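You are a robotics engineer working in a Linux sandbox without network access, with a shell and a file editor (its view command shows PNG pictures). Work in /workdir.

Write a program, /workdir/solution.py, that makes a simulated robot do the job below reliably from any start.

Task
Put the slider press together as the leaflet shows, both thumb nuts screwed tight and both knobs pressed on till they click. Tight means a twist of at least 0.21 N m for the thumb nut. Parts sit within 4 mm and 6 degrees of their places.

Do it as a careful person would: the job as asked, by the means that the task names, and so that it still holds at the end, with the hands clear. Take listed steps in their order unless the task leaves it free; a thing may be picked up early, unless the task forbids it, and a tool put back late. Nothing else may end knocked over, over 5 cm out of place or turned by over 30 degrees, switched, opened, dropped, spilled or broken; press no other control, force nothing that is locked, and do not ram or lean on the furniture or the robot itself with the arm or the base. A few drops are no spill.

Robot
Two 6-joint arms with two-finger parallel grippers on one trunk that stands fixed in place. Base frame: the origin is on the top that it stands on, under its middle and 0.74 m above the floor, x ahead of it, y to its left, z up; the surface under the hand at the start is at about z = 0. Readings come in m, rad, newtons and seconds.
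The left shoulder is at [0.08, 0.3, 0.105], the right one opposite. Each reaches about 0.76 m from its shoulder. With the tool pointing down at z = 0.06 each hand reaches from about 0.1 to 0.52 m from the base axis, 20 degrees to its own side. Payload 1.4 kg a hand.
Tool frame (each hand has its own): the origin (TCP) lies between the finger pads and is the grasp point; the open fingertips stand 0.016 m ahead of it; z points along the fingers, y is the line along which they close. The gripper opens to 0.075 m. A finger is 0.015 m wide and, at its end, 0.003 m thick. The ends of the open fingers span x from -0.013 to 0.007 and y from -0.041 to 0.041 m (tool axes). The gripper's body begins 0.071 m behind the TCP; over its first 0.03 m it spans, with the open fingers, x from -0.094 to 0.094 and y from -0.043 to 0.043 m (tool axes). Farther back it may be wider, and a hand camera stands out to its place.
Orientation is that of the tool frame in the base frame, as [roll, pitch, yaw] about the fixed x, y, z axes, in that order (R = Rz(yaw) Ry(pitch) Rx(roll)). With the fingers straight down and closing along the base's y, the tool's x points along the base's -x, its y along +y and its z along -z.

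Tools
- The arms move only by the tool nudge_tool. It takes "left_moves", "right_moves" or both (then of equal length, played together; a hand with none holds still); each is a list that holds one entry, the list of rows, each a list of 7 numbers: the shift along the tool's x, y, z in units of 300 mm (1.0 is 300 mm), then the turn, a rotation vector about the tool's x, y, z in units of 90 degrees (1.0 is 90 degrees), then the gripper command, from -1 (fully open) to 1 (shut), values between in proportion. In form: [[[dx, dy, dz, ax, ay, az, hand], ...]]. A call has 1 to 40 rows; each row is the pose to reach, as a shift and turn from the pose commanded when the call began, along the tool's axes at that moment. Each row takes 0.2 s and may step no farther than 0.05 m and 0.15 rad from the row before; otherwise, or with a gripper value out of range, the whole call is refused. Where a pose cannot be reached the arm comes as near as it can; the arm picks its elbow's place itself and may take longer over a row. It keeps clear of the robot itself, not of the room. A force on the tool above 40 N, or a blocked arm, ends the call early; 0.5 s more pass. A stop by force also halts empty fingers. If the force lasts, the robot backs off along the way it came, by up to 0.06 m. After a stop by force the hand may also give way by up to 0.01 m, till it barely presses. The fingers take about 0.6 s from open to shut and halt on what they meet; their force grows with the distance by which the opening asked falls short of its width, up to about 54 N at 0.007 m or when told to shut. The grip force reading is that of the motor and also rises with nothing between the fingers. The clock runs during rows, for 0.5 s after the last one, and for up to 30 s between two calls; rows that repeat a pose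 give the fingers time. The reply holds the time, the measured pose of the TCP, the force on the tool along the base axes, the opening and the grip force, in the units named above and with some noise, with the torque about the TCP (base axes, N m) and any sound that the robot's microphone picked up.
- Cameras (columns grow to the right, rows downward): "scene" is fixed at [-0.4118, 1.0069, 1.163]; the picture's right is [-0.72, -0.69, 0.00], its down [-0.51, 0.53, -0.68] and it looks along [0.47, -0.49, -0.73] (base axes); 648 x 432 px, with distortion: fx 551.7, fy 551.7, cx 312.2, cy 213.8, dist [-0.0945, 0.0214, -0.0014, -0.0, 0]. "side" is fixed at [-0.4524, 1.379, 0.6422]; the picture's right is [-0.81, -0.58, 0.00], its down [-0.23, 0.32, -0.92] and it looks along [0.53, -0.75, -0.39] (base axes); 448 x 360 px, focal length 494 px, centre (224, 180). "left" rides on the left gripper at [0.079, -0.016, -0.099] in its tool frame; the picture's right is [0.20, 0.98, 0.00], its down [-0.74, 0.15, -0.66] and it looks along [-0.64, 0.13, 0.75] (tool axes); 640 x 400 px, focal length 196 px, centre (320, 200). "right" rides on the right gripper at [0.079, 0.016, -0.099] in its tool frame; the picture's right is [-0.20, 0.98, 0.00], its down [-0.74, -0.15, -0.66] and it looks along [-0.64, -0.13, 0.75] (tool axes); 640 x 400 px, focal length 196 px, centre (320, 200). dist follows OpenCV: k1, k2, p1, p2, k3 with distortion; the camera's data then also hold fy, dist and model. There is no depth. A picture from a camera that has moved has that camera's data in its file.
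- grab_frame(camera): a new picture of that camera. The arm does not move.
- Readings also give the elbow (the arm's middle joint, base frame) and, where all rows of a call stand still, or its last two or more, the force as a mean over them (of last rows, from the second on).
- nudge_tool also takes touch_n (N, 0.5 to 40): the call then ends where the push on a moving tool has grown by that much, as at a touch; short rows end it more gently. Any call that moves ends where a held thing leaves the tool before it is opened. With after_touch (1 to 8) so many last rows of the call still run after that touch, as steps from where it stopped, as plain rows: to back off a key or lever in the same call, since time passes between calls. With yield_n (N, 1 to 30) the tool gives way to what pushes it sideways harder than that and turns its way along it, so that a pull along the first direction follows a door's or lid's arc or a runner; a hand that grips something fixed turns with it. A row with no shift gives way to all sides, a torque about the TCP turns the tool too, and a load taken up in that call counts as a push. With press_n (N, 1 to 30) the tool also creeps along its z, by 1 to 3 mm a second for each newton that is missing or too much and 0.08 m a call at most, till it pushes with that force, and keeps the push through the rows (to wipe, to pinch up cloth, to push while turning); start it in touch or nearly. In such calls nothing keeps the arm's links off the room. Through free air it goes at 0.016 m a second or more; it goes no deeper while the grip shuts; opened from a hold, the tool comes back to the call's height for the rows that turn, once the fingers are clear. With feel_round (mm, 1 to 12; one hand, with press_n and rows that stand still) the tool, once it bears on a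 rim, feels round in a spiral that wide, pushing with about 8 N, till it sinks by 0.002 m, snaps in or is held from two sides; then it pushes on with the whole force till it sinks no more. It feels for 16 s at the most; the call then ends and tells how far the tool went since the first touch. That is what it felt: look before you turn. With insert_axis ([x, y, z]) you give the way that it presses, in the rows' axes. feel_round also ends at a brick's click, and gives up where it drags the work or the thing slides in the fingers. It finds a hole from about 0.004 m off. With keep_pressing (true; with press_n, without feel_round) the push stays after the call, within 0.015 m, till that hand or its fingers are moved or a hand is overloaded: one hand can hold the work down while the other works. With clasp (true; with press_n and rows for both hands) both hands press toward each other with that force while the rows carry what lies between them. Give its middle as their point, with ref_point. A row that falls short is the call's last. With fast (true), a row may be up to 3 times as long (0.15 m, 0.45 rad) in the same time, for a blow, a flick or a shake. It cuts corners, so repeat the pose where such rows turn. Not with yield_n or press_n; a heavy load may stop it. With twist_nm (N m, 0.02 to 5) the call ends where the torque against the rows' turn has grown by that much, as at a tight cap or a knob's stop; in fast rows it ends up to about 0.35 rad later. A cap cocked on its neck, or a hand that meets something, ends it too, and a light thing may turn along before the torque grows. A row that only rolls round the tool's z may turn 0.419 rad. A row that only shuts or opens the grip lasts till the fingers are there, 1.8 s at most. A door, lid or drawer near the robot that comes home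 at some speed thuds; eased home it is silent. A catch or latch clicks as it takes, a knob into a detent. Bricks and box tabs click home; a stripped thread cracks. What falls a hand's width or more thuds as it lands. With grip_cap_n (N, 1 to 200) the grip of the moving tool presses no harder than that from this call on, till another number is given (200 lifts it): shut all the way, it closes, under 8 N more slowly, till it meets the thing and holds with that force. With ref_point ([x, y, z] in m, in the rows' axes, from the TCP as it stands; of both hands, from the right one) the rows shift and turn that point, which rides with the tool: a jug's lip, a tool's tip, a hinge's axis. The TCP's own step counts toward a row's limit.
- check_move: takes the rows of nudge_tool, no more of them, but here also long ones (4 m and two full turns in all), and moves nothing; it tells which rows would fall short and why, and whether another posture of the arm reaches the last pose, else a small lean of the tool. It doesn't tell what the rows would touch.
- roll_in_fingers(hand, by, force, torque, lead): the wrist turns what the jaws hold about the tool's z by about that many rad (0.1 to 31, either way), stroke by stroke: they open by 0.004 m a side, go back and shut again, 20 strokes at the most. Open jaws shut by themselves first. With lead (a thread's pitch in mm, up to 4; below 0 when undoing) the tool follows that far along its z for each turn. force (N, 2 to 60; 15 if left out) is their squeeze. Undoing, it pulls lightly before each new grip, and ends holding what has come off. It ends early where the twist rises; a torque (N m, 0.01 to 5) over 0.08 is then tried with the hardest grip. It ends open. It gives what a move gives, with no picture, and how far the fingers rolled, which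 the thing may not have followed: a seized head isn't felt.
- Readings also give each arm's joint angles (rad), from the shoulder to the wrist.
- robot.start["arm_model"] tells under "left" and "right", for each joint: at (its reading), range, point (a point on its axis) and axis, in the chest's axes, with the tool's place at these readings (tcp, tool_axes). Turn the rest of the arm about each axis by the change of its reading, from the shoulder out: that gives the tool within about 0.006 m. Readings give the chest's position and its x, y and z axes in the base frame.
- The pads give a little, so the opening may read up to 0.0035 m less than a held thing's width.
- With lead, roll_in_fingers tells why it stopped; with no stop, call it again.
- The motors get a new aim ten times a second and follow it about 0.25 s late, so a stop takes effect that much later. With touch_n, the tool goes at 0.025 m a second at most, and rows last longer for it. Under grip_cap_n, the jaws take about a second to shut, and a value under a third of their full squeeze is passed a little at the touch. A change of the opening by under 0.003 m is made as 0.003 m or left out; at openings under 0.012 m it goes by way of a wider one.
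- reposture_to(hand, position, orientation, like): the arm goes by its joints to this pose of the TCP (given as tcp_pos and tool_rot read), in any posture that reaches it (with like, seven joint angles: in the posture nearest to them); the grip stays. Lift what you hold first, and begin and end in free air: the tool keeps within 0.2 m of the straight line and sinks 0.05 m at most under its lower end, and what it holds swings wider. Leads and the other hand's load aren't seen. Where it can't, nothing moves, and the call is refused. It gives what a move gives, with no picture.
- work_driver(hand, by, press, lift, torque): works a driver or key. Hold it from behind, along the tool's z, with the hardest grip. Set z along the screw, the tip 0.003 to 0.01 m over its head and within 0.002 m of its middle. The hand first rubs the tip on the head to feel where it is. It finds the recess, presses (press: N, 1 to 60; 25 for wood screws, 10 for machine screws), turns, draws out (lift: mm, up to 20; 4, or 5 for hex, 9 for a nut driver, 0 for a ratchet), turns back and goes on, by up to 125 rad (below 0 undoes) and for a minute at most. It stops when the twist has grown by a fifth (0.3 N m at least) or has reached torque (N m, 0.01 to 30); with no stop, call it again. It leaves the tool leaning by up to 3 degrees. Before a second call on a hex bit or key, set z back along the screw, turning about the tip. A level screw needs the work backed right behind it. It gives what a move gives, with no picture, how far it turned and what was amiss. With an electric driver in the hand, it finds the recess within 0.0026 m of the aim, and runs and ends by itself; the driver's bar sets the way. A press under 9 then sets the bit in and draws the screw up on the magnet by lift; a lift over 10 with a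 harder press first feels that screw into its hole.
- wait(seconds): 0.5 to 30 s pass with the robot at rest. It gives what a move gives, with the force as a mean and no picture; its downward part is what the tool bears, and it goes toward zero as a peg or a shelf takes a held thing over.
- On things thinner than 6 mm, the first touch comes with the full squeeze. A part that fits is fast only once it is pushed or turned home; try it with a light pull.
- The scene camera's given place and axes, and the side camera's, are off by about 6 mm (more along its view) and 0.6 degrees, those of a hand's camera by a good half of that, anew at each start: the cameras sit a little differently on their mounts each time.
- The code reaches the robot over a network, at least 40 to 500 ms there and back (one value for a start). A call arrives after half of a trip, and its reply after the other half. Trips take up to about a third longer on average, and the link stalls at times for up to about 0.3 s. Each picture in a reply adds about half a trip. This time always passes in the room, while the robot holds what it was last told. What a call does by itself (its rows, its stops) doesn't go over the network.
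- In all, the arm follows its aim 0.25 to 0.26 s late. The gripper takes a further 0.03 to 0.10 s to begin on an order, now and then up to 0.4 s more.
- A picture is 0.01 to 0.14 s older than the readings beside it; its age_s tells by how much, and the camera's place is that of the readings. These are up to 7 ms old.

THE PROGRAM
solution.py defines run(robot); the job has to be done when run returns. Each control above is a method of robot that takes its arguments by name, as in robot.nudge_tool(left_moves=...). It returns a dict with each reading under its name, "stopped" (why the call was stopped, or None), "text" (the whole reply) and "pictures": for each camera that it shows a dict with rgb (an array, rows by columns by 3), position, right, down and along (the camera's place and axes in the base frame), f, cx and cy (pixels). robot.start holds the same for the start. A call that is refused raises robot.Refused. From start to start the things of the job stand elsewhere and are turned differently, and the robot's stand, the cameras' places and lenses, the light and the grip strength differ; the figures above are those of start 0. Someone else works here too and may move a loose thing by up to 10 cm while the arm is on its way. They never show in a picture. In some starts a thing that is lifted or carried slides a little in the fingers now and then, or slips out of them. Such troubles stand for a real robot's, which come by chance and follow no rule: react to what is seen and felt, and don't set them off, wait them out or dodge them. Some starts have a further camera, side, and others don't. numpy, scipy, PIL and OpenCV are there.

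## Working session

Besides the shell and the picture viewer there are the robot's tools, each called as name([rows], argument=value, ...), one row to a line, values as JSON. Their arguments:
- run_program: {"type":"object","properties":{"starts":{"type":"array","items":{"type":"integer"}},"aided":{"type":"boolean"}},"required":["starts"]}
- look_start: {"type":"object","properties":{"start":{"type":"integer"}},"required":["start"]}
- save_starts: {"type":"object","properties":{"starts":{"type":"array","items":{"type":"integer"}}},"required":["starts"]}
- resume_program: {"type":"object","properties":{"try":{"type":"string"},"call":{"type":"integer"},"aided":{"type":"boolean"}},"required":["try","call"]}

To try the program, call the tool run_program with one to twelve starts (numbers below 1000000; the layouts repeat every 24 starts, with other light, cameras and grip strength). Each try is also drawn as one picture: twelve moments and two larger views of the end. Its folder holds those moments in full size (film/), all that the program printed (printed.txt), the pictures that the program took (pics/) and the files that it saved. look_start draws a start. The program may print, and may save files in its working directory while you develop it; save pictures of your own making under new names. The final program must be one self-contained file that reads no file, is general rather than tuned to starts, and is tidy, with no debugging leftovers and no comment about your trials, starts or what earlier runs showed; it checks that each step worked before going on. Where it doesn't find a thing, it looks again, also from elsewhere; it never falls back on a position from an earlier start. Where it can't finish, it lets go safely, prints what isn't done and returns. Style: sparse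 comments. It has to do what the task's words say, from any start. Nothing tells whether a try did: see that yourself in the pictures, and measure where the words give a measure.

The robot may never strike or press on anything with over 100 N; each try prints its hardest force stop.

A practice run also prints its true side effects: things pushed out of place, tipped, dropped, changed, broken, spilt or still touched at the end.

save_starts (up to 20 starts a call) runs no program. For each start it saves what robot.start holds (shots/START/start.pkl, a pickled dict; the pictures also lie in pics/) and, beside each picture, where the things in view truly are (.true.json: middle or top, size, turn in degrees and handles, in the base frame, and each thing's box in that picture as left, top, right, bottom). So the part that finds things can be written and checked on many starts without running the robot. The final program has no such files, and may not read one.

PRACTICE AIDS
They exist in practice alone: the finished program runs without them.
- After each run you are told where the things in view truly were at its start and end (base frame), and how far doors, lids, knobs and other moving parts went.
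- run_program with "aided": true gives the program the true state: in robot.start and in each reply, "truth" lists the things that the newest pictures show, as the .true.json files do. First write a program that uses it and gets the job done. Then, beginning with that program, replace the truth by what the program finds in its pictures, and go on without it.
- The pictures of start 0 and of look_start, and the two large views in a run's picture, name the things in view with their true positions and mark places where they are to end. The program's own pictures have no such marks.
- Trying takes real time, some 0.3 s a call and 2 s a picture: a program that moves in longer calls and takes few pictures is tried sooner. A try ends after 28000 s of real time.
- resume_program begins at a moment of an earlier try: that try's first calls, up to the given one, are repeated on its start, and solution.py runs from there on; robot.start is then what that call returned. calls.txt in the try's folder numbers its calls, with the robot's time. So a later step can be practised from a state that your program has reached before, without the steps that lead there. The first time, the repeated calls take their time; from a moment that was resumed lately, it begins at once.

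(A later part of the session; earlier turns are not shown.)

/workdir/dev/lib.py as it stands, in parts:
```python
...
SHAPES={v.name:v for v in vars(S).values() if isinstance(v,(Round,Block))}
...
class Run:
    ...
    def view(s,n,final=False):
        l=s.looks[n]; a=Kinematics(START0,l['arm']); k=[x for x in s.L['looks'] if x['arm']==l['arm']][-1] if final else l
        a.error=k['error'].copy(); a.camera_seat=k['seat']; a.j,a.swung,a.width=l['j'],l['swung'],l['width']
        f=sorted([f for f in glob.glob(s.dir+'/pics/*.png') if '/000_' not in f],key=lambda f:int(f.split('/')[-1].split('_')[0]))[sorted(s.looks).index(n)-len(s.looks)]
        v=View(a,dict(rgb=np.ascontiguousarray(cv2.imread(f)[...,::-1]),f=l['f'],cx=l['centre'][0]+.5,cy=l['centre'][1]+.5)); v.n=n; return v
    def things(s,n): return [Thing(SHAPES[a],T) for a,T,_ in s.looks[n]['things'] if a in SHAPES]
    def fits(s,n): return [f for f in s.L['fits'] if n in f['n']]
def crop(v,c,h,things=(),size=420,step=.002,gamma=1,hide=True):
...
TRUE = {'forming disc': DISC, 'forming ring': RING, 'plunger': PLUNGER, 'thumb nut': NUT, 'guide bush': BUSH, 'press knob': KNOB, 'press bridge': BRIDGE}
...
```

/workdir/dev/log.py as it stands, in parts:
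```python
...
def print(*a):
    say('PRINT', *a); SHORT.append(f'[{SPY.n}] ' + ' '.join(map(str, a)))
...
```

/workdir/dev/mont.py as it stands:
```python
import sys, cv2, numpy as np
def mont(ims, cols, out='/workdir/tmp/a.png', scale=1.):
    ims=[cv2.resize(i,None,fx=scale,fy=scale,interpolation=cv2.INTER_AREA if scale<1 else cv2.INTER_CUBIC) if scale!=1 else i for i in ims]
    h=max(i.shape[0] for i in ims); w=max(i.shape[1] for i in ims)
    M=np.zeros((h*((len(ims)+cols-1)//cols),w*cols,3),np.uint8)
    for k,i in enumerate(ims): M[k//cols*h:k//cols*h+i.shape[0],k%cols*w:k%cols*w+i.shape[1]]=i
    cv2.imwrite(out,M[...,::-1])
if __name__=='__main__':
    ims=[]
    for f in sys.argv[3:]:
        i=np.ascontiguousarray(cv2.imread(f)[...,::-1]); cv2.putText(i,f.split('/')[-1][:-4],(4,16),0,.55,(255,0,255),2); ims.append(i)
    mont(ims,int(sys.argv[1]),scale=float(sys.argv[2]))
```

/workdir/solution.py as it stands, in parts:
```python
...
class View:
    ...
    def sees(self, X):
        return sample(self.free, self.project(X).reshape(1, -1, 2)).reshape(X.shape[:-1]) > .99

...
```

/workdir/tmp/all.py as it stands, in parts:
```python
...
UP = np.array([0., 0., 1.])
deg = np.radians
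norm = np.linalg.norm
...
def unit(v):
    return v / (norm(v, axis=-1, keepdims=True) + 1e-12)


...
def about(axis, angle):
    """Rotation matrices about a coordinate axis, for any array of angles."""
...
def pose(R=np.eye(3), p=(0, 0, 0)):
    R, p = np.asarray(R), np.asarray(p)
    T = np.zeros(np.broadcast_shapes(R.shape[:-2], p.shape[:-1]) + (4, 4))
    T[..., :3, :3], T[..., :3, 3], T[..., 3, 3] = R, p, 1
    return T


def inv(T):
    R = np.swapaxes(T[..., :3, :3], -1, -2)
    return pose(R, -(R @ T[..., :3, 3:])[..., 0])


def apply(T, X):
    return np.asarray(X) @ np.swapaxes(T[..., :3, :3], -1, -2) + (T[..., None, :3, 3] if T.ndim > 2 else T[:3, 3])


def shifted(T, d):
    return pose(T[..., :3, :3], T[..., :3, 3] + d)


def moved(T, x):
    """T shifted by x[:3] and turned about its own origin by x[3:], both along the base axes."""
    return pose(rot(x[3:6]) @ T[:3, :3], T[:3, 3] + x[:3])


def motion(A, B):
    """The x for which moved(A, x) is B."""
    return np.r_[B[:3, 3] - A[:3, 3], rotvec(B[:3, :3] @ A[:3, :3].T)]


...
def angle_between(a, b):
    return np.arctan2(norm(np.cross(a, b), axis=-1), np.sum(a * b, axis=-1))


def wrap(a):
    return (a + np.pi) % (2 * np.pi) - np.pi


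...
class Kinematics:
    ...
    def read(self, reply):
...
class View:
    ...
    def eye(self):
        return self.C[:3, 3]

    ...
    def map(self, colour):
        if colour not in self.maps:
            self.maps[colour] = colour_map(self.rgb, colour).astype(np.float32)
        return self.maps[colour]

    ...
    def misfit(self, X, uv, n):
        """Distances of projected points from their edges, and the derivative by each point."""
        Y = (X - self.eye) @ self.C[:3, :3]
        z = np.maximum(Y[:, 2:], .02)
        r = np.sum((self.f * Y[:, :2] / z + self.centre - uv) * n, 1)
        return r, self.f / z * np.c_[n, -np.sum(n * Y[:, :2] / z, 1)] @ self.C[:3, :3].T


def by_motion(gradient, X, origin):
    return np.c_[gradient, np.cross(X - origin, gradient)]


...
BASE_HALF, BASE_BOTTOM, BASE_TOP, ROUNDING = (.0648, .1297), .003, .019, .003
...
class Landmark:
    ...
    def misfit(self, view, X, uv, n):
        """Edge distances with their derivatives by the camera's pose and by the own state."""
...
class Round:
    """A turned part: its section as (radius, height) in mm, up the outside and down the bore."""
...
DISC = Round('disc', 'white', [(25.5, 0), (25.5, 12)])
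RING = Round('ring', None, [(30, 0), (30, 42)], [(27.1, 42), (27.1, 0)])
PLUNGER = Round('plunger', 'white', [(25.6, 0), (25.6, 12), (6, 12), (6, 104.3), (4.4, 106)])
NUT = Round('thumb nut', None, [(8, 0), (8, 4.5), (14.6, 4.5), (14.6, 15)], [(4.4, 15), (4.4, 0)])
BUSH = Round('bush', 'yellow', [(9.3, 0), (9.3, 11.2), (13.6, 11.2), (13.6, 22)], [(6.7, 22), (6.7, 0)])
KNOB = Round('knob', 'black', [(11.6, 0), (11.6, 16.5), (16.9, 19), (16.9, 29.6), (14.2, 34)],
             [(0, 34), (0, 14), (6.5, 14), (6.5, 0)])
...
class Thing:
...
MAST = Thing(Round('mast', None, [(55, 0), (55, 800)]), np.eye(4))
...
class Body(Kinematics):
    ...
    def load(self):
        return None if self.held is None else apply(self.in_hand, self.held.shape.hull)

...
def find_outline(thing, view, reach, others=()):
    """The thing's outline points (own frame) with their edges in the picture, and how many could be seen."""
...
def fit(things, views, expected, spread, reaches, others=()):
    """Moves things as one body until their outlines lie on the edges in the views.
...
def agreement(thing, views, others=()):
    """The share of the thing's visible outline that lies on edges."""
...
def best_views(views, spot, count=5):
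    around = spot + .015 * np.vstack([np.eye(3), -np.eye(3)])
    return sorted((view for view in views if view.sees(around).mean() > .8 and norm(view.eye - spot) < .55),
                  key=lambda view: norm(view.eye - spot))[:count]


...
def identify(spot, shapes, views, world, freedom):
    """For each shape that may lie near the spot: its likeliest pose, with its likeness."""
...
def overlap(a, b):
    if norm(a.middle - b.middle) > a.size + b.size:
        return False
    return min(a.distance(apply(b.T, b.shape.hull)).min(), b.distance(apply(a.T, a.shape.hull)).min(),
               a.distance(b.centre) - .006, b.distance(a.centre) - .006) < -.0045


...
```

View /workdir/tmp/a.png

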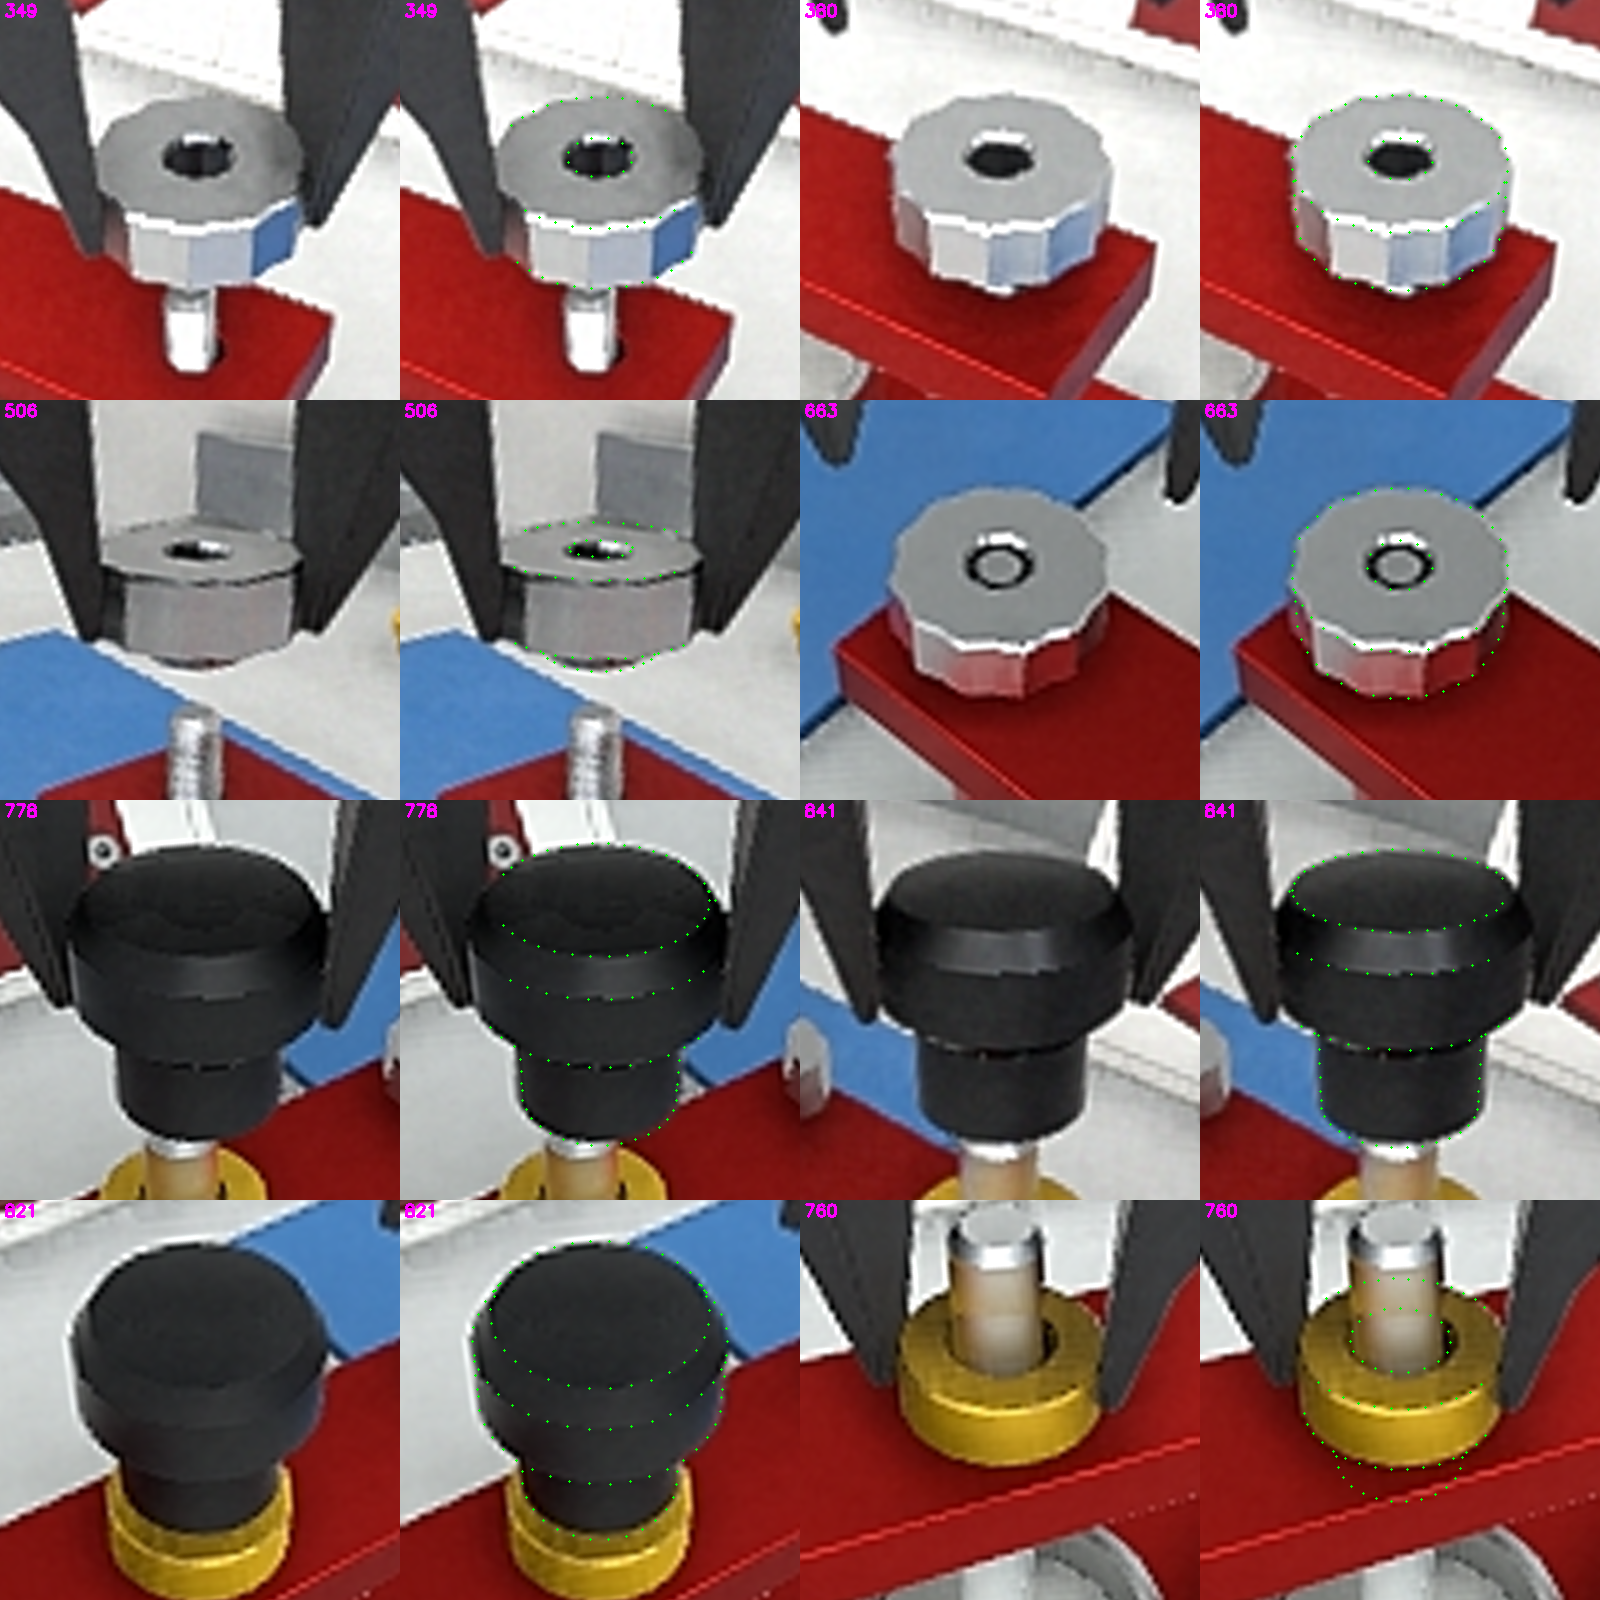

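```bash
cd /workdir/dev; cat > t_dim2.py <<'EOF'
from lib import *
def samples(runs,shape):
    out=[]
    for run in runs:
        R=Run(run); tr=[t for l in R.L['looks'] for t in l['truth']]; B=None
        for n,l in R.looks.items():
            B=([t for t in l['truth'] if t['name']=='press base'] or [B])[-1]
            F=R.fits(n)
            pr=[f for f in F if f['things'][0][0]=='base plate']; own=[f for f in F if len(f['things'])==1 and f['things'][0][0]==shape.name]
            if not pr or not own or B is None: continue
            press=shifted(pr[0]['things'][0][2],-BASE_BOTTOM*pr[0]['things'][0][2][:3,2]); T=own[0]['things'][0][2]
            Fr=pose(about(2,wrap(2*deg(B['yaw']+90))/2),[*B['centre'][:2],0]); mid=apply(T,[0,0,shape.height/2])
            c=[apply(press@inv(Fr),t['centre']) for t in l['truth'] if TRUE.get(t['name']) is shape]
            if not c: continue
            c=min(c,key=lambda c:norm(c-mid))
            if norm(c-mid)>.009: continue
            out.append((run,n,l['held'] is not None,T,c,R))
    return out
def prep(runs,shape,per=14):
    out=[]
    for run in runs:
        s=samples([run],shape); s=[s[int(i)] for i in np.unique(np.linspace(0,len(s)-1,per).round())] if s else []
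        for run,n,held,T,c,R in s:
            v=R.view(n); oth=[t for t in R.things(n) if not(t.shape is shape and norm(t.middle-c)<.012)]
            out.append(dict(run=run,n=n,held=held,T=T,c=c,v=v,oth=oth))
    return out
def bias(D,shape,label=''):
    rows=[]
    for d in D:
        p=Thing(shape,d['T']); v=d['v']
        fit([p],[v],pose(d['T'][:3,:3],d['c'])if 0 else pose(p=p.middle),[.01,.01,.01,.03,.03,.03],(4,3,2,2),d['oth'])
        los=unit(d['c']-v.eye); e=p.middle-d['c']; rows.append((d['run'][-2:],d['held'],1e3*e@los,1e3*norm(e-(e@los)*los),agreement(p,[v],d['oth'])))
    s=label+shape.name+': '
    for run in dict.fromkeys(r[0] for r in rows):
        for h in (True,False):
            x=np.array([r[2:] for r in rows if r[0]==run and r[1]==h])
            if len(x): s+=f"{run}{'h' if h else 'r'} {np.median(x[:,0]):.1f}±{x[:,0].std():.1f} ({np.median(x[:,1]):.1f},{np.median(x[:,2]):.2f}) "
    print(s,flush=True)
def optimise(D,name,colour,outside,bore,tie=(),iters=8,sig=.6):
    P0=np.array(outside+bore,float); P=P0.copy(); no=len(outside); K=len(P)
    for d in D: d['U']=shifted(d['T'],d['c']-apply(d['T'],[0,0,P0[:no,1].max()/2e3]))
    for it in range(iters):
        sh=Round(name,colour,[tuple(p) for p in P[:no]],[tuple(p) for p in P[no:]]); sec=sh.section[:K]
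        H=np.eye(2*K)/sig**2; b=-(P-P0).ravel()/sig**2
        for (a,c,w) in tie:
            g=np.zeros(2*K); g[2*a+w]=1
            if c is not None: g[2*c+w]=-1
            H+=np.outer(g,g)*1e5; b-=g*(g@(P-P0).ravel())*1e5
        own=[]
        for d in D:
            p=Thing(sh,d['U']); v=d['v']; X,uv,n,st,_=find_outline(p,v,3 if it<3 else 2,d['oth']); W=apply(p.T,X); r,g=v.misfit(W,uv,n)
            rz=np.c_[np.hypot(X[:,0],X[:,1]),X[:,2]]; A,Bv=sec,np.roll(sec,-1,0); dd=Bv-A
            t=np.clip(((rz[:,None]-A)*dd).sum(-1)/((dd*dd).sum(-1)+1e-15),0,1); k=norm(rz[:,None]-A-t[...,None]*dd,axis=-1).argmin(1); i=np.arange(len(X)); t=t[i,k]
            gl=g@p.T[:3,:3]; grz=np.c_[(gl[:,:2]*unit(X[:,:2])).sum(1),gl[:,2]]*1e-3
            J=np.zeros((len(X),K,2)); J[i,k]+=grz*(1-t)[:,None]; J[i,(k+1)%K]+=grz*t[:,None]
            w=np.sqrt(np.minimum(st/20,1))/(.8*(1+(r/.8)**2)); mid=p.middle
            M=np.c_[J.reshape(len(X),-1),by_motion(g,W,mid),-r]*w[:,None]
            pr=np.zeros((6,2*K+7)); pr[:,2*K:-1]=np.eye(6); pr[:,-1]=np.r_[d['c']-mid,motion(p.T,d['T'])[3:]]; pr/=np.array([.0005]*3+[.04]*3)[:,None]
            M=np.vstack([M,pr]); M=M.T@M; s=2*K; S_=np.linalg.solve(M[s:-1,s:-1],M[s:-1]); M=M[:s]-M[:s,s:-1]@S_; H+=M[:,:s]; b+=M[:,-1]; own.append((S_,mid))
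        x=np.linalg.solve(H,b)*(it>0); P+=x.reshape(K,2)
        for d,(S_,mid) in zip(D,own): d['U']=moved(pose(p=mid),S_[:,-1]-S_[:,:2*K]@x)@pose(p=-mid)@d['U']
    P=P.round(1); print(name,[tuple(map(float,p)) for p in P[:no]],[tuple(map(float,p)) for p in P[no:]])
    return Round(name,colour,[tuple(p) for p in P[:no]],[tuple(p) for p in P[no:]])
RUNS=[d.split('/')[-1] for d in sorted(glob.glob('/workdir/runs/023*'))]
if __name__=='__main__':
    R=Run(RUNS[0]); print({t['name']:t.get('size') for l in R.L['looks'][:30] for t in l['truth']})
    for shape in (DISC,RING,PLUNGER,NUT,BUSH,KNOB): bias(prep(RUNS,shape),shape)
EOF
OMP_NUM_THREADS=1 python3 t_dim2.py
```

```text
{'press bridge': [0.248, 0.036, 0.012], 'forming disc': [0.051, 0.051, 0.012], 'forming ring': [0.06, 0.06, 0.042], 'plunger': [0.051, 0.051, 0.106], 'guide bush': [0.028, 0.028, 0.022], 'thumb nut': [0.03, 0.03, 0.015], 'press knob': [0.034, 0.034, 0.034], 'blue board': [0.27, 0.28, 0.008], 'press base': [0.26, 0.13, 0.129], 'leaflet': [0.42, 0.193, 0.265]}
disc: t1h 0.9±0.6 (0.8,0.88) t1r -0.1±0.5 (0.7,0.94) 53h 0.5±0.9 (1.3,0.90) 53r -0.8±0.4 (0.9,0.94) 59h -1.2±1.4 (0.6,0.85) 59r -2.7±1.5 (1.0,0.87) 60h 0.3±1.1 (0.7,0.88) 60r -0.7±0.5 (0.5,0.93) 
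ring: t1h 1.4±0.8 (1.2,0.72) t1r 1.0±1.4 (0.8,0.69) 53h 2.2±1.1 (0.9,0.75) 53r 0.6±0.5 (0.7,0.73) 59h -0.2±1.0 (0.8,0.63) 59r -0.4±0.2 (0.2,0.61) 60h 2.6±1.5 (1.0,0.73) 60r -0.3±0.0 (0.9,0.67) 
plunger: t1h -1.8±2.0 (1.6,0.75) t1r 2.5±0.0 (0.8,0.71) 53h -1.2±2.2 (2.0,0.83) 53r 3.9±0.6 (1.3,0.76) 59h -1.5±2.3 (0.6,0.78) 59r 3.3±1.1 (1.1,0.66) 60h -0.2±2.3 (1.5,0.81) 60r 3.7±0.5 (1.1,0.79) 
thumb nut: t1h -0.0±1.9 (0.7,0.72) t1r -1.0±1.1 (0.8,0.75) 53h -1.9±1.3 (0.7,0.77) 53r -2.9±1.8 (0.6,0.75) 59h -0.3±1.5 (0.8,0.74) 59r -2.4±0.3 (0.6,0.76) 60h -3.0±1.7 (1.0,0.74) 60r -0.9±2.2 (1.1,0.77) 
bush: t1h 3.4±1.5 (1.4,0.71) t1r -1.1±0.9 (1.1,0.73) 53h 4.6±0.8 (0.6,0.72) 59h 4.7±0.7 (0.6,0.67) 60h 3.1±3.0 (1.2,0.68) 60r -2.5±2.8 (1.0,0.71) 
knob: t1h 5.2±0.8 (1.2,0.71) t1r 3.7±0.3 (1.2,0.70) 60h 5.5±1.3 (1.4,0.71) 60r 3.3±0.9 (1.5,0.67) 
```

```bash
cd /workdir/dev; cat > t_dim3.py <<'EOF'
from t_dim2 import *
def go(k):
    shape,*args=[
    (BUSH,'bush','yellow',[(9.3,0),(9.7,.8),(9.7,11.2),(13.6,11.2),(13.6,21.2),(12.8,22)],[(6.7,22),(6.7,0)],[(1,2,0),(2,3,1),(3,4,0),(5,6,1),(0,7,1),(6,7,0),(5,None,1)]),
    (KNOB,'knob','black',[(11.6,0),(11.6,16.5),(16.9,19),(16.9,29.6),(14.2,34)],[(0,34),(0,14),(6.5,14),(6.5,0)],[(0,1,0),(2,3,0),(4,5,1),(5,None,0),(6,None,0),(0,8,1),(4,None,1)]),
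    (NUT,'thumb nut',None,[(8,0),(8,4.5),(14.6,4.5),(14.6,15)],[(4.4,15),(4.4,0)],[(0,1,0),(1,2,1),(2,3,0),(3,4,1),(4,5,0),(0,5,1),(0,None,1)]),
    (RING,'ring',None,[(30,0),(30,42)],[(27.1,42),(27.1,0)],[(0,1,0),(2,3,0),(1,2,1),(0,3,1),(0,None,1)]),
    (PLUNGER,'plunger','white',[(25.6,0),(25.6,12),(6,12),(6,104.3),(4.4,106)],[(0,106),(0,0)],[(0,1,0),(1,2,1),(2,3,0),(4,5,1),(5,None,0),(6,None,0),(0,6,1),(0,None,1)]),
    ][k]
    D=prep(RUNS,shape,20); new=optimise(D,*args); bias(D,new)
import multiprocessing as mp
cv2.setNumThreads(1)
with mp.Pool(2) as P: P.map(go,[int(a) for a in sys.argv[1:]],1)
EOF
OMP_NUM_THREADS=1 python3 t_dim3.py 0 1 2 3 4
```

```text
knob [(11.7, 2.3), (11.7, 17.1), (16.6, 20.0), (16.6, 30.1), (13.8, 34.0)] [(0.0, 34.0), (0.0, 14.0), (6.5, 14.0), (6.5, 2.3)]
knob: t1h 0.6±0.8 (1.1,0.78) t1r -0.2±0.6 (1.2,0.73) 60h 0.5±1.1 (1.6,0.76) 60r -1.1±0.8 (1.5,0.71) 
bush [(8.9, 0.8), (9.8, 1.6), (9.8, 12.2), (13.6, 12.2), (13.6, 22.1), (13.5, 22.0)] [(7.1, 22.0), (7.1, 0.8)]
bush: t1h 0.3±0.9 (1.1,0.79) t1r -1.8±0.8 (0.8,0.82) 53h 0.4±0.7 (0.3,0.82) 59h 0.3±0.7 (0.4,0.77) 60h -0.6±1.4 (1.0,0.81) 60r -2.7±1.7 (0.8,0.80) 
thumb nut [(6.6, 0.0), (6.6, 5.7), (15.0, 5.7), (15.0, 15.7)] [(4.3, 15.7), (4.3, 0.0)]
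thumb nut: t1h 0.3±1.6 (0.6,0.73) t1r 1.3±1.2 (0.8,0.77) 53h -0.9±1.1 (0.5,0.78) 53r -0.3±1.6 (0.4,0.80) 59h 0.7±1.2 (0.9,0.81) 59r 0.4±0.4 (0.5,0.80) 60h -2.4±1.9 (0.9,0.69) 60r 0.9±1.8 (0.8,0.79) 
ring [(29.8, 0.0), (29.8, 42.0)] [(27.4, 42.0), (27.4, -0.0)]
ring: t1h 0.5±0.7 (1.1,0.66) t1r 1.2±1.6 (0.9,0.67) 53h 0.9±1.1 (1.0,0.74) 53r -0.2±0.2 (0.7,0.73) 59h -0.6±0.9 (0.9,0.64) 59r -1.0±0.1 (0.3,0.57) 60h 2.8±1.7 (1.2,0.71) 60r -0.7±0.2 (0.7,0.67) 
plunger [(25.7, 0.0), (25.7, 12.6), (5.9, 12.6), (5.9, 104.8), (4.4, 106.8)] [(-0.0, 106.8), (0.0, 0.0)]
plunger: t1h -0.1±1.4 (1.7,0.76) t1r 5.4±3.0 (0.7,0.71) 53h -0.7±1.7 (1.6,0.81) 53r 3.3±0.5 (1.1,0.74) 59h -0.6±1.9 (0.6,0.80) 59r 3.3±1.2 (1.0,0.68) 60h 0.6±2.0 (1.2,0.81) 60r 3.4±0.1 (0.9,0.78) 
```

```bash
cd /workdir; awk '$1<=70' runs/023_start53/log.txt | cut -c1-150 | head -24;  awk '$1>=1040 && $1<=1085' runs/023_start53/log.txt | cut -c1-150 | grep -v " settle "; awk '$1>=205 && $1<=240' runs/023_start1/log.txt | cut -c1-150 | grep -v " settle \| press "
```

```text
   2     2 survey
  65    80  inspect ring@[245.4 492.9  25.2]t10
1040  2049 held [0.65] 0.65 1 [-1.9  0.1  2.1 -0.   0.7  0. ] w 26.7
1040  2049 insert left right bush
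1042  2052  held [0.69] 0.69 1 [-0.6  0.1  0.5 -0.  -0.4 -0. ] w 26.7
1042  2052  press [0.87] [-1.   0.4  0.6  0.1 -0.4 -0. ]
1042  2052  SIGHT [  0.5 -43.7 153.6] tilt [0.2 0.6] true-est [-2.5  1.6  1.4] t1 F [-4.9, 6.6, -6.6]
1046  2060  held [0.71] 0.71 1 [-0.1  0.1  0.3  0.   0.2 -0.1] w 26.7
1046  2060  press [0.92] [-0.5  0.2  0.4 -0.3 -0.3 -0.1]
1046  2060  SIGHT [  0.4 -41.4 147.3] tilt [ 0.  -0.2] true-est [-2.4  1.5  1.7] t0 F [-0.4, 1.7, -2.2]
1050  2068  held [0.72] 0.72 1 [-0.2  0.   0.3  0.  -0.  -0. ] w 26.7
1050  2068  press [0.93] [-0.8 -0.2  0.5 -0.2 -0.3 -0.2]
1050  2068  SIGHT [  0.9 -40.2 146.6] tilt [0.1 0.3] true-est [-3.   2.1  1.4] t1 F [0.9, 0.7, 0.1]
1052  2072  held [0.7] 0.7 1 [ 0.   0.   0.1 -0.   0.  -0. ] w 26.7
1052  2072  press [0.96] [-0.2  0.5  0.1 -0.1 -0.3 -0. ]
1052  2072  SIGHT [  0.6 -41.9 135.9] tilt [-0.3  0.2] true-est [-2.6  1.8  2.1] t1 F [-0.2, 0.2, 1.0]
1054  2078  held [0.75] 0.75 1 [-0.2 -0.   0.3 -0.   0.   0. ] w 26.7
1054  2078  press [0.95] [-0.6  0.3  0.2 -0.1 -0.4 -0.2]
1054  2078  SIGHT [  1.7 -43.3 112.8] tilt [-0.4  0.3] true-est [-3.6  2.2  2.2] t1 F [-3.3, 3.1, -1.8]
1055  2080  leave left bush@[356.2   6.4 127.9]t0 right bush
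1056  2081   grip 36 -> 35.7 0.0
1058  2082   press [0.95] [-0.6  0.3  0.3 -0.1 -0.3 -0.1]
1058  2082   LOCATE [0.95, 0.43] [  0.5 -42.  113. ] tilt [-0.3  0.4] true-est [ -0.5  -0.1 -10. ] t0
1058  2082 === advance right bush
1058  2082 press_home right bush
1058  2082  close_on left bush@[355.    7.7 127.9]t0 cost 0.0 steep 23 at [ 0.  0. 22.] open 0.036
1060  2084   still bush True [0.48] [-2.3  0.2 -0.   0.  -0.   0. ] true-est [  1.8  -0.2 -11. ] t0
1062  2085   still bush True [0.45] [ 0.6  1.1 -0.  -0.  -0.  -0. ] true-est [  1.3  -1.3 -11. ] t0
1069  2104   grip 0 -> 10.9 56.8
1070  2106   grip 36 -> 35.8 0.1
1070  2106 PRINT right bush: a bush was missed by the fingers
1070  2106 recover Lost('a bush was missed by the fingers') 1
1071  2107  grip 45 -> 44.9 0.1
1073  2109  grip 46 -> 46.2 0.0
1074  2111  inspect bush@[353.2   9.  127.9]t0
1083  2136   now bush@[200.8 136.8  13.4]t0 1.18 true-est [-0.   0.5  0.5] t0
1083  2136   missing ['bush']
1083  2136  survey
 206   367 held [0.74] 0.74 1 [ 0.3  0.3 -1.3 -0.1  0.3  0.3] w 11.0
 206   367 insert right right plunger
 208   371  held [0.74] 0.74 1 [-0.   0.1  0.2 -0.   0.3  0.1] w 11.0
 208   371  SIGHT [-16.8 -62.5 136.9] tilt [0.7 0.4] true-est [ 1.2 -0.9 -2.8] t1 F [-7.7, -10.6, -10.5]
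 210   373  held [0.77] 0.77 1 [ 0.1  0.  -0.8  0.  -0.1 -0.1] w 11.0
 210   373  SIGHT [ -2.3 -41.9  73.3] tilt [0.6 0.6] true-est [ 0.8 -0.7 -3.3] t1 F [3.5, 5.1, 2.4]
 216   387  held [0.79] 0.79 1 [ 0.  -0.1 -0.   0.  -0.1 -0.2] w 11.0
 216   387  SIGHT [  1.  -41.9  66.4] tilt [-0.1 -0.3] true-est [ 1.1  0.2 -2.4] t0 F [1.0, 0.8, -0.8]
 222   401  held [0.81] 0.81 1 [ 0.   0.  -0.1  0.  -0.  -0.1] w 11.0
 222   401  SIGHT [ -0.4 -41.3  64.6] tilt [-0.1 -0.1] true-est [ 1.5 -0.6 -3.6] t0 F [-0.6, -0.6, -0.9]
 224   405  held [0.72] 0.72 1 [ 0.1  0.1  0.3 -0.   0.1  0.1] w 11.0
 224   405  SIGHT [ -1.  -42.6  53.6] tilt [0.4 0.1] true-est [ 1.7 -0.4 -3.6] t0 F [-3.8, -5.6, -3.5]
 226   410  held [0.63] 0.63 1 [-0.1 -0.3  0.4  0.1  1.2 -0.3] w 11.0
 226   410  SIGHT [ -0.4 -41.3  39.7] tilt [0.5 0.5] true-est [ 1.  -1.2 -2.7] t1 F [-7.5, -8.8, -3.7]
 228   413  held [0.63] 0.63 1 [-0.4 -0.2  0.7  0.   0.5 -0.1] w 11.0
 228   413  SIGHT [  0.4 -41.   39.6] tilt [-0.2 -0.1] true-est [-0.2 -1.9 -1.6] t2 F [1.6, 2.5, 3.6]
 230   416  held [0.64] 0.64 1 [-0.1 -0.   0.3  0.   0.3  0. ] w 11.0
 230   416  SIGHT [  0.6 -40.9  39.5] tilt [0.1 0.1] true-est [-0.7 -2.2 -1.5] t2 F [1.2, 1.1, 3.2]
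 232   419  held [0.7] 0.7 1 [-0.1 -0.1  0.1  0.   0.1  0. ] w 11.0
 232   419  SIGHT [  0.4 -40.9  39.8] tilt [-0.4 -0.6] true-est [-0.  -2.5 -1.8] t3 F [5.6, 7.1, 4.9]
 234   422  held [0.7] 0.7 1 [-0.1  0.   0.3 -0.   0.1  0.1] w 11.0
 234   422  SIGHT [  0.1 -40.4  39.5] tilt [-0.2 -0.2] true-est [-0.9 -2.4 -1.5] t2 F [-1.5, -2.8, -0.6]
 236   425  held [0.75] 0.75 1 [-0.   0.1  0.  -0.   0.   0.2] w 11.0
 236   425  SIGHT [  0.6 -41.   39.4] tilt [-0.6 -0.8] true-est [-1.1 -2.3 -1.3] t3 F [-1.6, -1.7, 0.6]
 236   425 PRINT right plunger: the plunger does not go down
 236   425 recover Trouble('the plunger does not go down') 1
 237   426  grip 75 -> 74.9 0.1
 239   429  put_down right 
```

```bash
cd /workdir; ls -la --time-style=full-iso runs/023_start53 runs/023_start60 solution.py | grep "log\|solution\|film.png"; awk '$1>=65 && $1<=520' runs/023_start53/log.txt | cut -c1-150 | grep "ring\|missing\|survey" | head -40; grep -h "cpu" runs/023*/log.txt | awk '{print $NF}' | tr -d ')' | sort -n | tail -20 | tr '\n' ' '
```

```text
-rw-r--r-- 1 agent agent 104747 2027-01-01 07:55:57.462984815 +0000 solution.py
-rw-r--r--  1 agent agent  1511224 1970-01-01 00:00:00.000000000 +0000 film.png
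-rw-r--r--  1 agent agent 10064183 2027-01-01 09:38:36.625268400 +0000 log.pkl
-rw-r--r--  1 agent agent    67856 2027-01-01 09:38:36.464786089 +0000 log.txt
-rw-r--r--  1 agent agent   104747 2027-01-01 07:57:03.453201801 +0000 solution.py
-rw-r--r--  1 agent agent 1632189 1970-01-01 00:00:00.000000000 +0000 film.png
-rw-r--r--  1 agent agent 4693020 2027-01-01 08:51:05.137164180 +0000 log.pkl
-rw-r--r--  1 agent agent   43358 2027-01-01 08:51:05.082055735 +0000 log.txt
-rw-r--r--  1 agent agent  104747 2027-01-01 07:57:05.816413890 +0000 solution.py
  65    80  inspect ring@[245.4 492.9  25.2]t10
  72   125   now ring@[279.1 298.3  28.8]t0 1.01 true-est [-0.3  0.1  0.2] t0
  72   125   missing ['ring']
  72   125  part ring@[279.1 298.3  28.8]t0 1.01 true-est [-0.3  0.1  0.2] t0
  72   125  missing ['ring']
  72   125 (survey cpu 59)
  72   125 survey
 131   205  inspect ring@[245.2 493.   24.9]t10
 139   248   now ring@[278.8 298.2  28.7]t0 1.01 true-est [-0.1  0.2  0.3] t0
 139   248   missing ['ring']
 139   248  part ring@[278.8 298.2  28.7]t0 1.01 true-est [-0.1  0.2  0.3] t0
 139   248  missing ['ring']
 139   248 (survey cpu 50)
 205   376 === advance right ring
 205   376 move left ring@[278.8 298.2  28.7]t0 cost 0.3 steep 7 at [ 0.  0. 26.] open 0.075 cpu 0
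 205   376 close_on left ring@[278.8 298.2  28.7]t0 cost 0.3 steep 7 at [ 0.  0. 26.] open 0.075
 207   380  still ring True [0.61] [-0.5 -0.1 -0.4 -0.1  0.1 -0. ] true-est [0.4 0.4 0.7] t0
 209   381  still ring True [0.56] [-0.8 -1.  -0.4  0.   0.1 -0. ] true-est [1.2 1.4 1.1] t0
 218   402 insert left right ring
 233   431  leave left ring@[354.6   8.4  40. ]t0 right ring
 236   434 === advance right ring
 236   434 === advance left ring
 236   434 PRINT left ring: no ring has been found
 236   434 recover Astray('no ring has been found') 1
 240   439  survey
 298   514   missing ['ring']
 298   514  (survey cpu 70)
 298   514 === advance left ring
 298   514 PRINT left ring: no ring has been found
 298   514 recover Astray('no ring has been found') 2
 302   549  survey
 364   623   inspect ring@[248.7 492.8  28.1]t20
 372   667    missing ['ring']
 372   667   missing ['ring']
 372   667  (survey cpu 44)
 372   667 === advance left ring
 372   667 PRINT left ring: no ring has been found
 372   667 recover Astray('no ring has been found') 3
 376   679  survey
 436   748   inspect ring@[245.8 493.7  24.9]t10
17 17 18 18 19 25 27 35 40 40 44 44 50 59 60 70 70 76 76 100 
```

```bash
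cd /workdir; for d in runs/021* runs/022* runs/023*; do echo $d $(date -r $d/solution.py +%H:%M:%S) $(date -r $d/log.pkl +%H:%M:%S); done; nproc; free -g | head -2; cd dev; cat > t_v2.py <<'EOF'
from lib import *
R=Run(sys.argv[1]); h=float(sys.argv[2]); c=np.array(eval(sys.argv[3]))/1000; ims=[]
for a in sys.argv[4:]:
    lo,hi=map(int,(a.split('-')*2)[:2])
    for n in R.looks:
        if lo<=n<=hi:
            v=R.view(n)
            if v.sees(c[None])[0] and norm(v.eye-c)<.5: ims.append(crop(v,c,h,[],size=300))
ims=ims[:10]
while len(ims)%5: ims.append(ims[0]*0)
cv2.imwrite('../tmp/a.png',np.vstack([np.hstack(ims[i:i+5]) for i in range(0,len(ims),5)])[...,::-1])
EOF
python3 t_v2.py 023_start53 .07 245,493,25 65-72 131-139 364-372
```

```text
runs/021_start48 03:33:55 03:34:56
runs/021_start50 03:34:12 03:35:16
runs/021_start51 03:34:10 03:35:10
runs/021_start55 03:33:42 03:34:46
runs/021_start57 03:33:41 03:34:41
runs/021_start61 03:33:42 03:34:44
runs/021_start62 03:33:55 03:34:58
runs/021_start64 03:34:09 03:35:07
runs/021_start65 03:33:54 03:34:56
runs/021_start66 03:34:07 03:35:06
runs/021_start69 03:33:52 03:34:58
runs/021_start71 03:33:42 03:34:48
runs/022_start52 05:10:16 05:11:22
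runs/022_start53 05:10:03 05:11:14
runs/022_start54 05:10:27 05:11:32
runs/022_start56 05:10:04 05:11:12
runs/022_start58 05:10:15 05:11:21
runs/022_start59 05:10:03 05:11:13
runs/022_start60 05:10:03 05:11:15
runs/022_start63 05:10:14 05:11:24
runs/022_start67 05:10:16 05:11:24
runs/022_start70 05:10:26 05:11:41
runs/023_start1 07:57:05 08:54:09
runs/023_start53 07:57:03 09:38:36
runs/023_start59 07:57:03 09:26:23
runs/023_start60 07:57:05 08:51:05
2
               total        used        free      shared  buff/cache   available
Mem:               3           0           3           0           0           3
```

View /workdir/tmp/a.png

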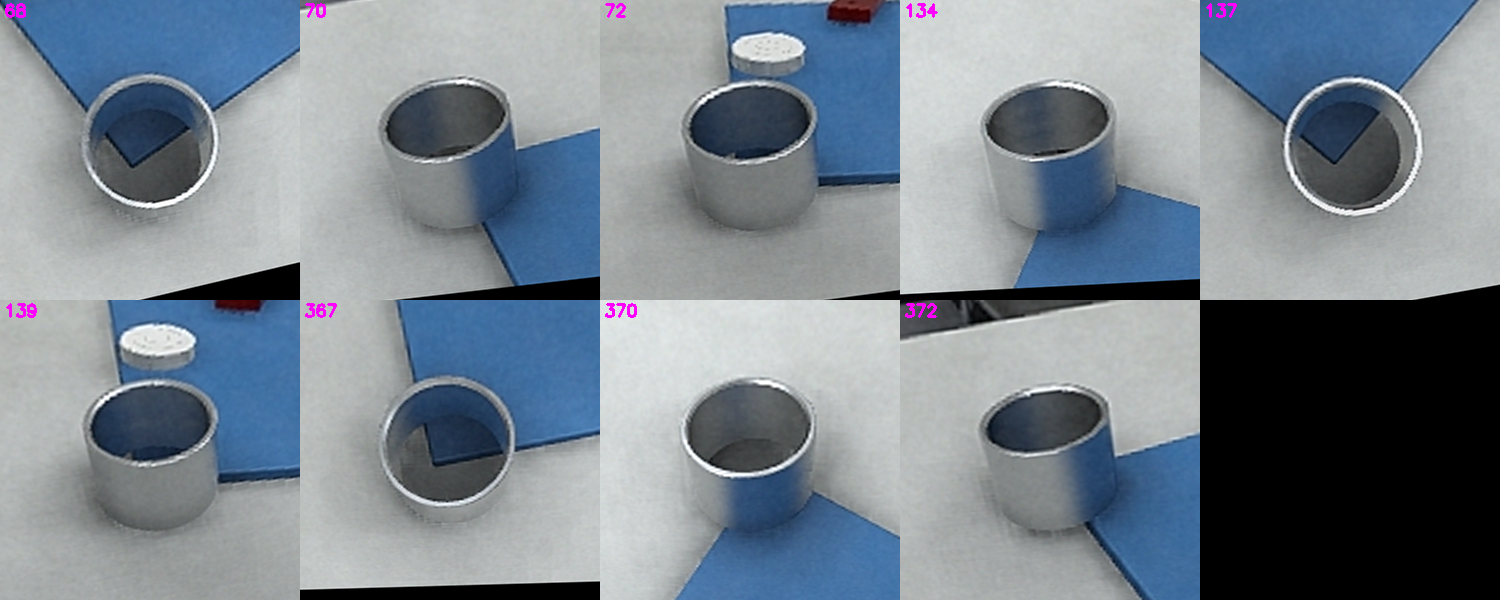

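```bash
cd /workdir/dev; python3 - <<'EOF'
s=open('lib.py').read()
s=s.replace("    def fits(s,n)","""    def job(s,n):
        import io
        class Un(pickle.Unpickler):
            def persistent_load(_,i): return None if i in('spy','reply') else MAST if i=='MAST' else getattr(S,i[6:]) if i[:6]=='class ' else SHAPES[i]
        return Un(io.BytesIO(s.L['states'][n])).load()[0]
    def fits(s,n)""")
open('lib.py','w').write(s)
EOF
cat > t_id.py <<'EOF'
from lib import *
R=Run('023_start53'); J=R.job(min(R.L['states'])); W=J.world
V=[R.view(n) for n in (68,70,72)]; spot=np.array([.2454,.4929,.0252])
print(len(best_views(V,spot)))
_f=S.fit_resting
def fr(part,views,world,reaches):
    a=np.degrees(angle_between(part.axis,UP)),part.centre*1e3; _f(part,views,world,reaches); print(a,'->',np.degrees(angle_between(part.axis,UP)),part.centre*1e3,agreement(part,views,world.things),[(t.shape.name) for t in world.things if overlap(part,t)])
S.fit_resting=fr
for p in identify(spot,[RING],V,W,2): print(p.likeness,p.centre,p.axis)
print([t for l in R.L['looks'][:30] for t in l['truth'] if t['name']=='forming ring'][:2])
EOF
python3 t_id.py
```

```text
3
(np.float64(9.387706297627584), array([245.4 , 492.9 ,  25.61])) -> 10.050849854292206 [245.49 492.65  23.38] 0.5705162408360209 ['board']
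[{'name': 'forming ring', 'centre': [0.243, 0.492, 0.026], 'size': [0.06, 0.06, 0.042], 'yaw': -3.0, 'tilt': 10, 'foot_top_z': [-0.002, 0.054]}, {'name': 'forming ring', 'centre': [0.279, 0.298, 0.029], 'size': [0.06, 0.06, 0.042], 'yaw': 152.0, 'tilt': 0, 'foot_top_z': [0.008, 0.05]}]
```

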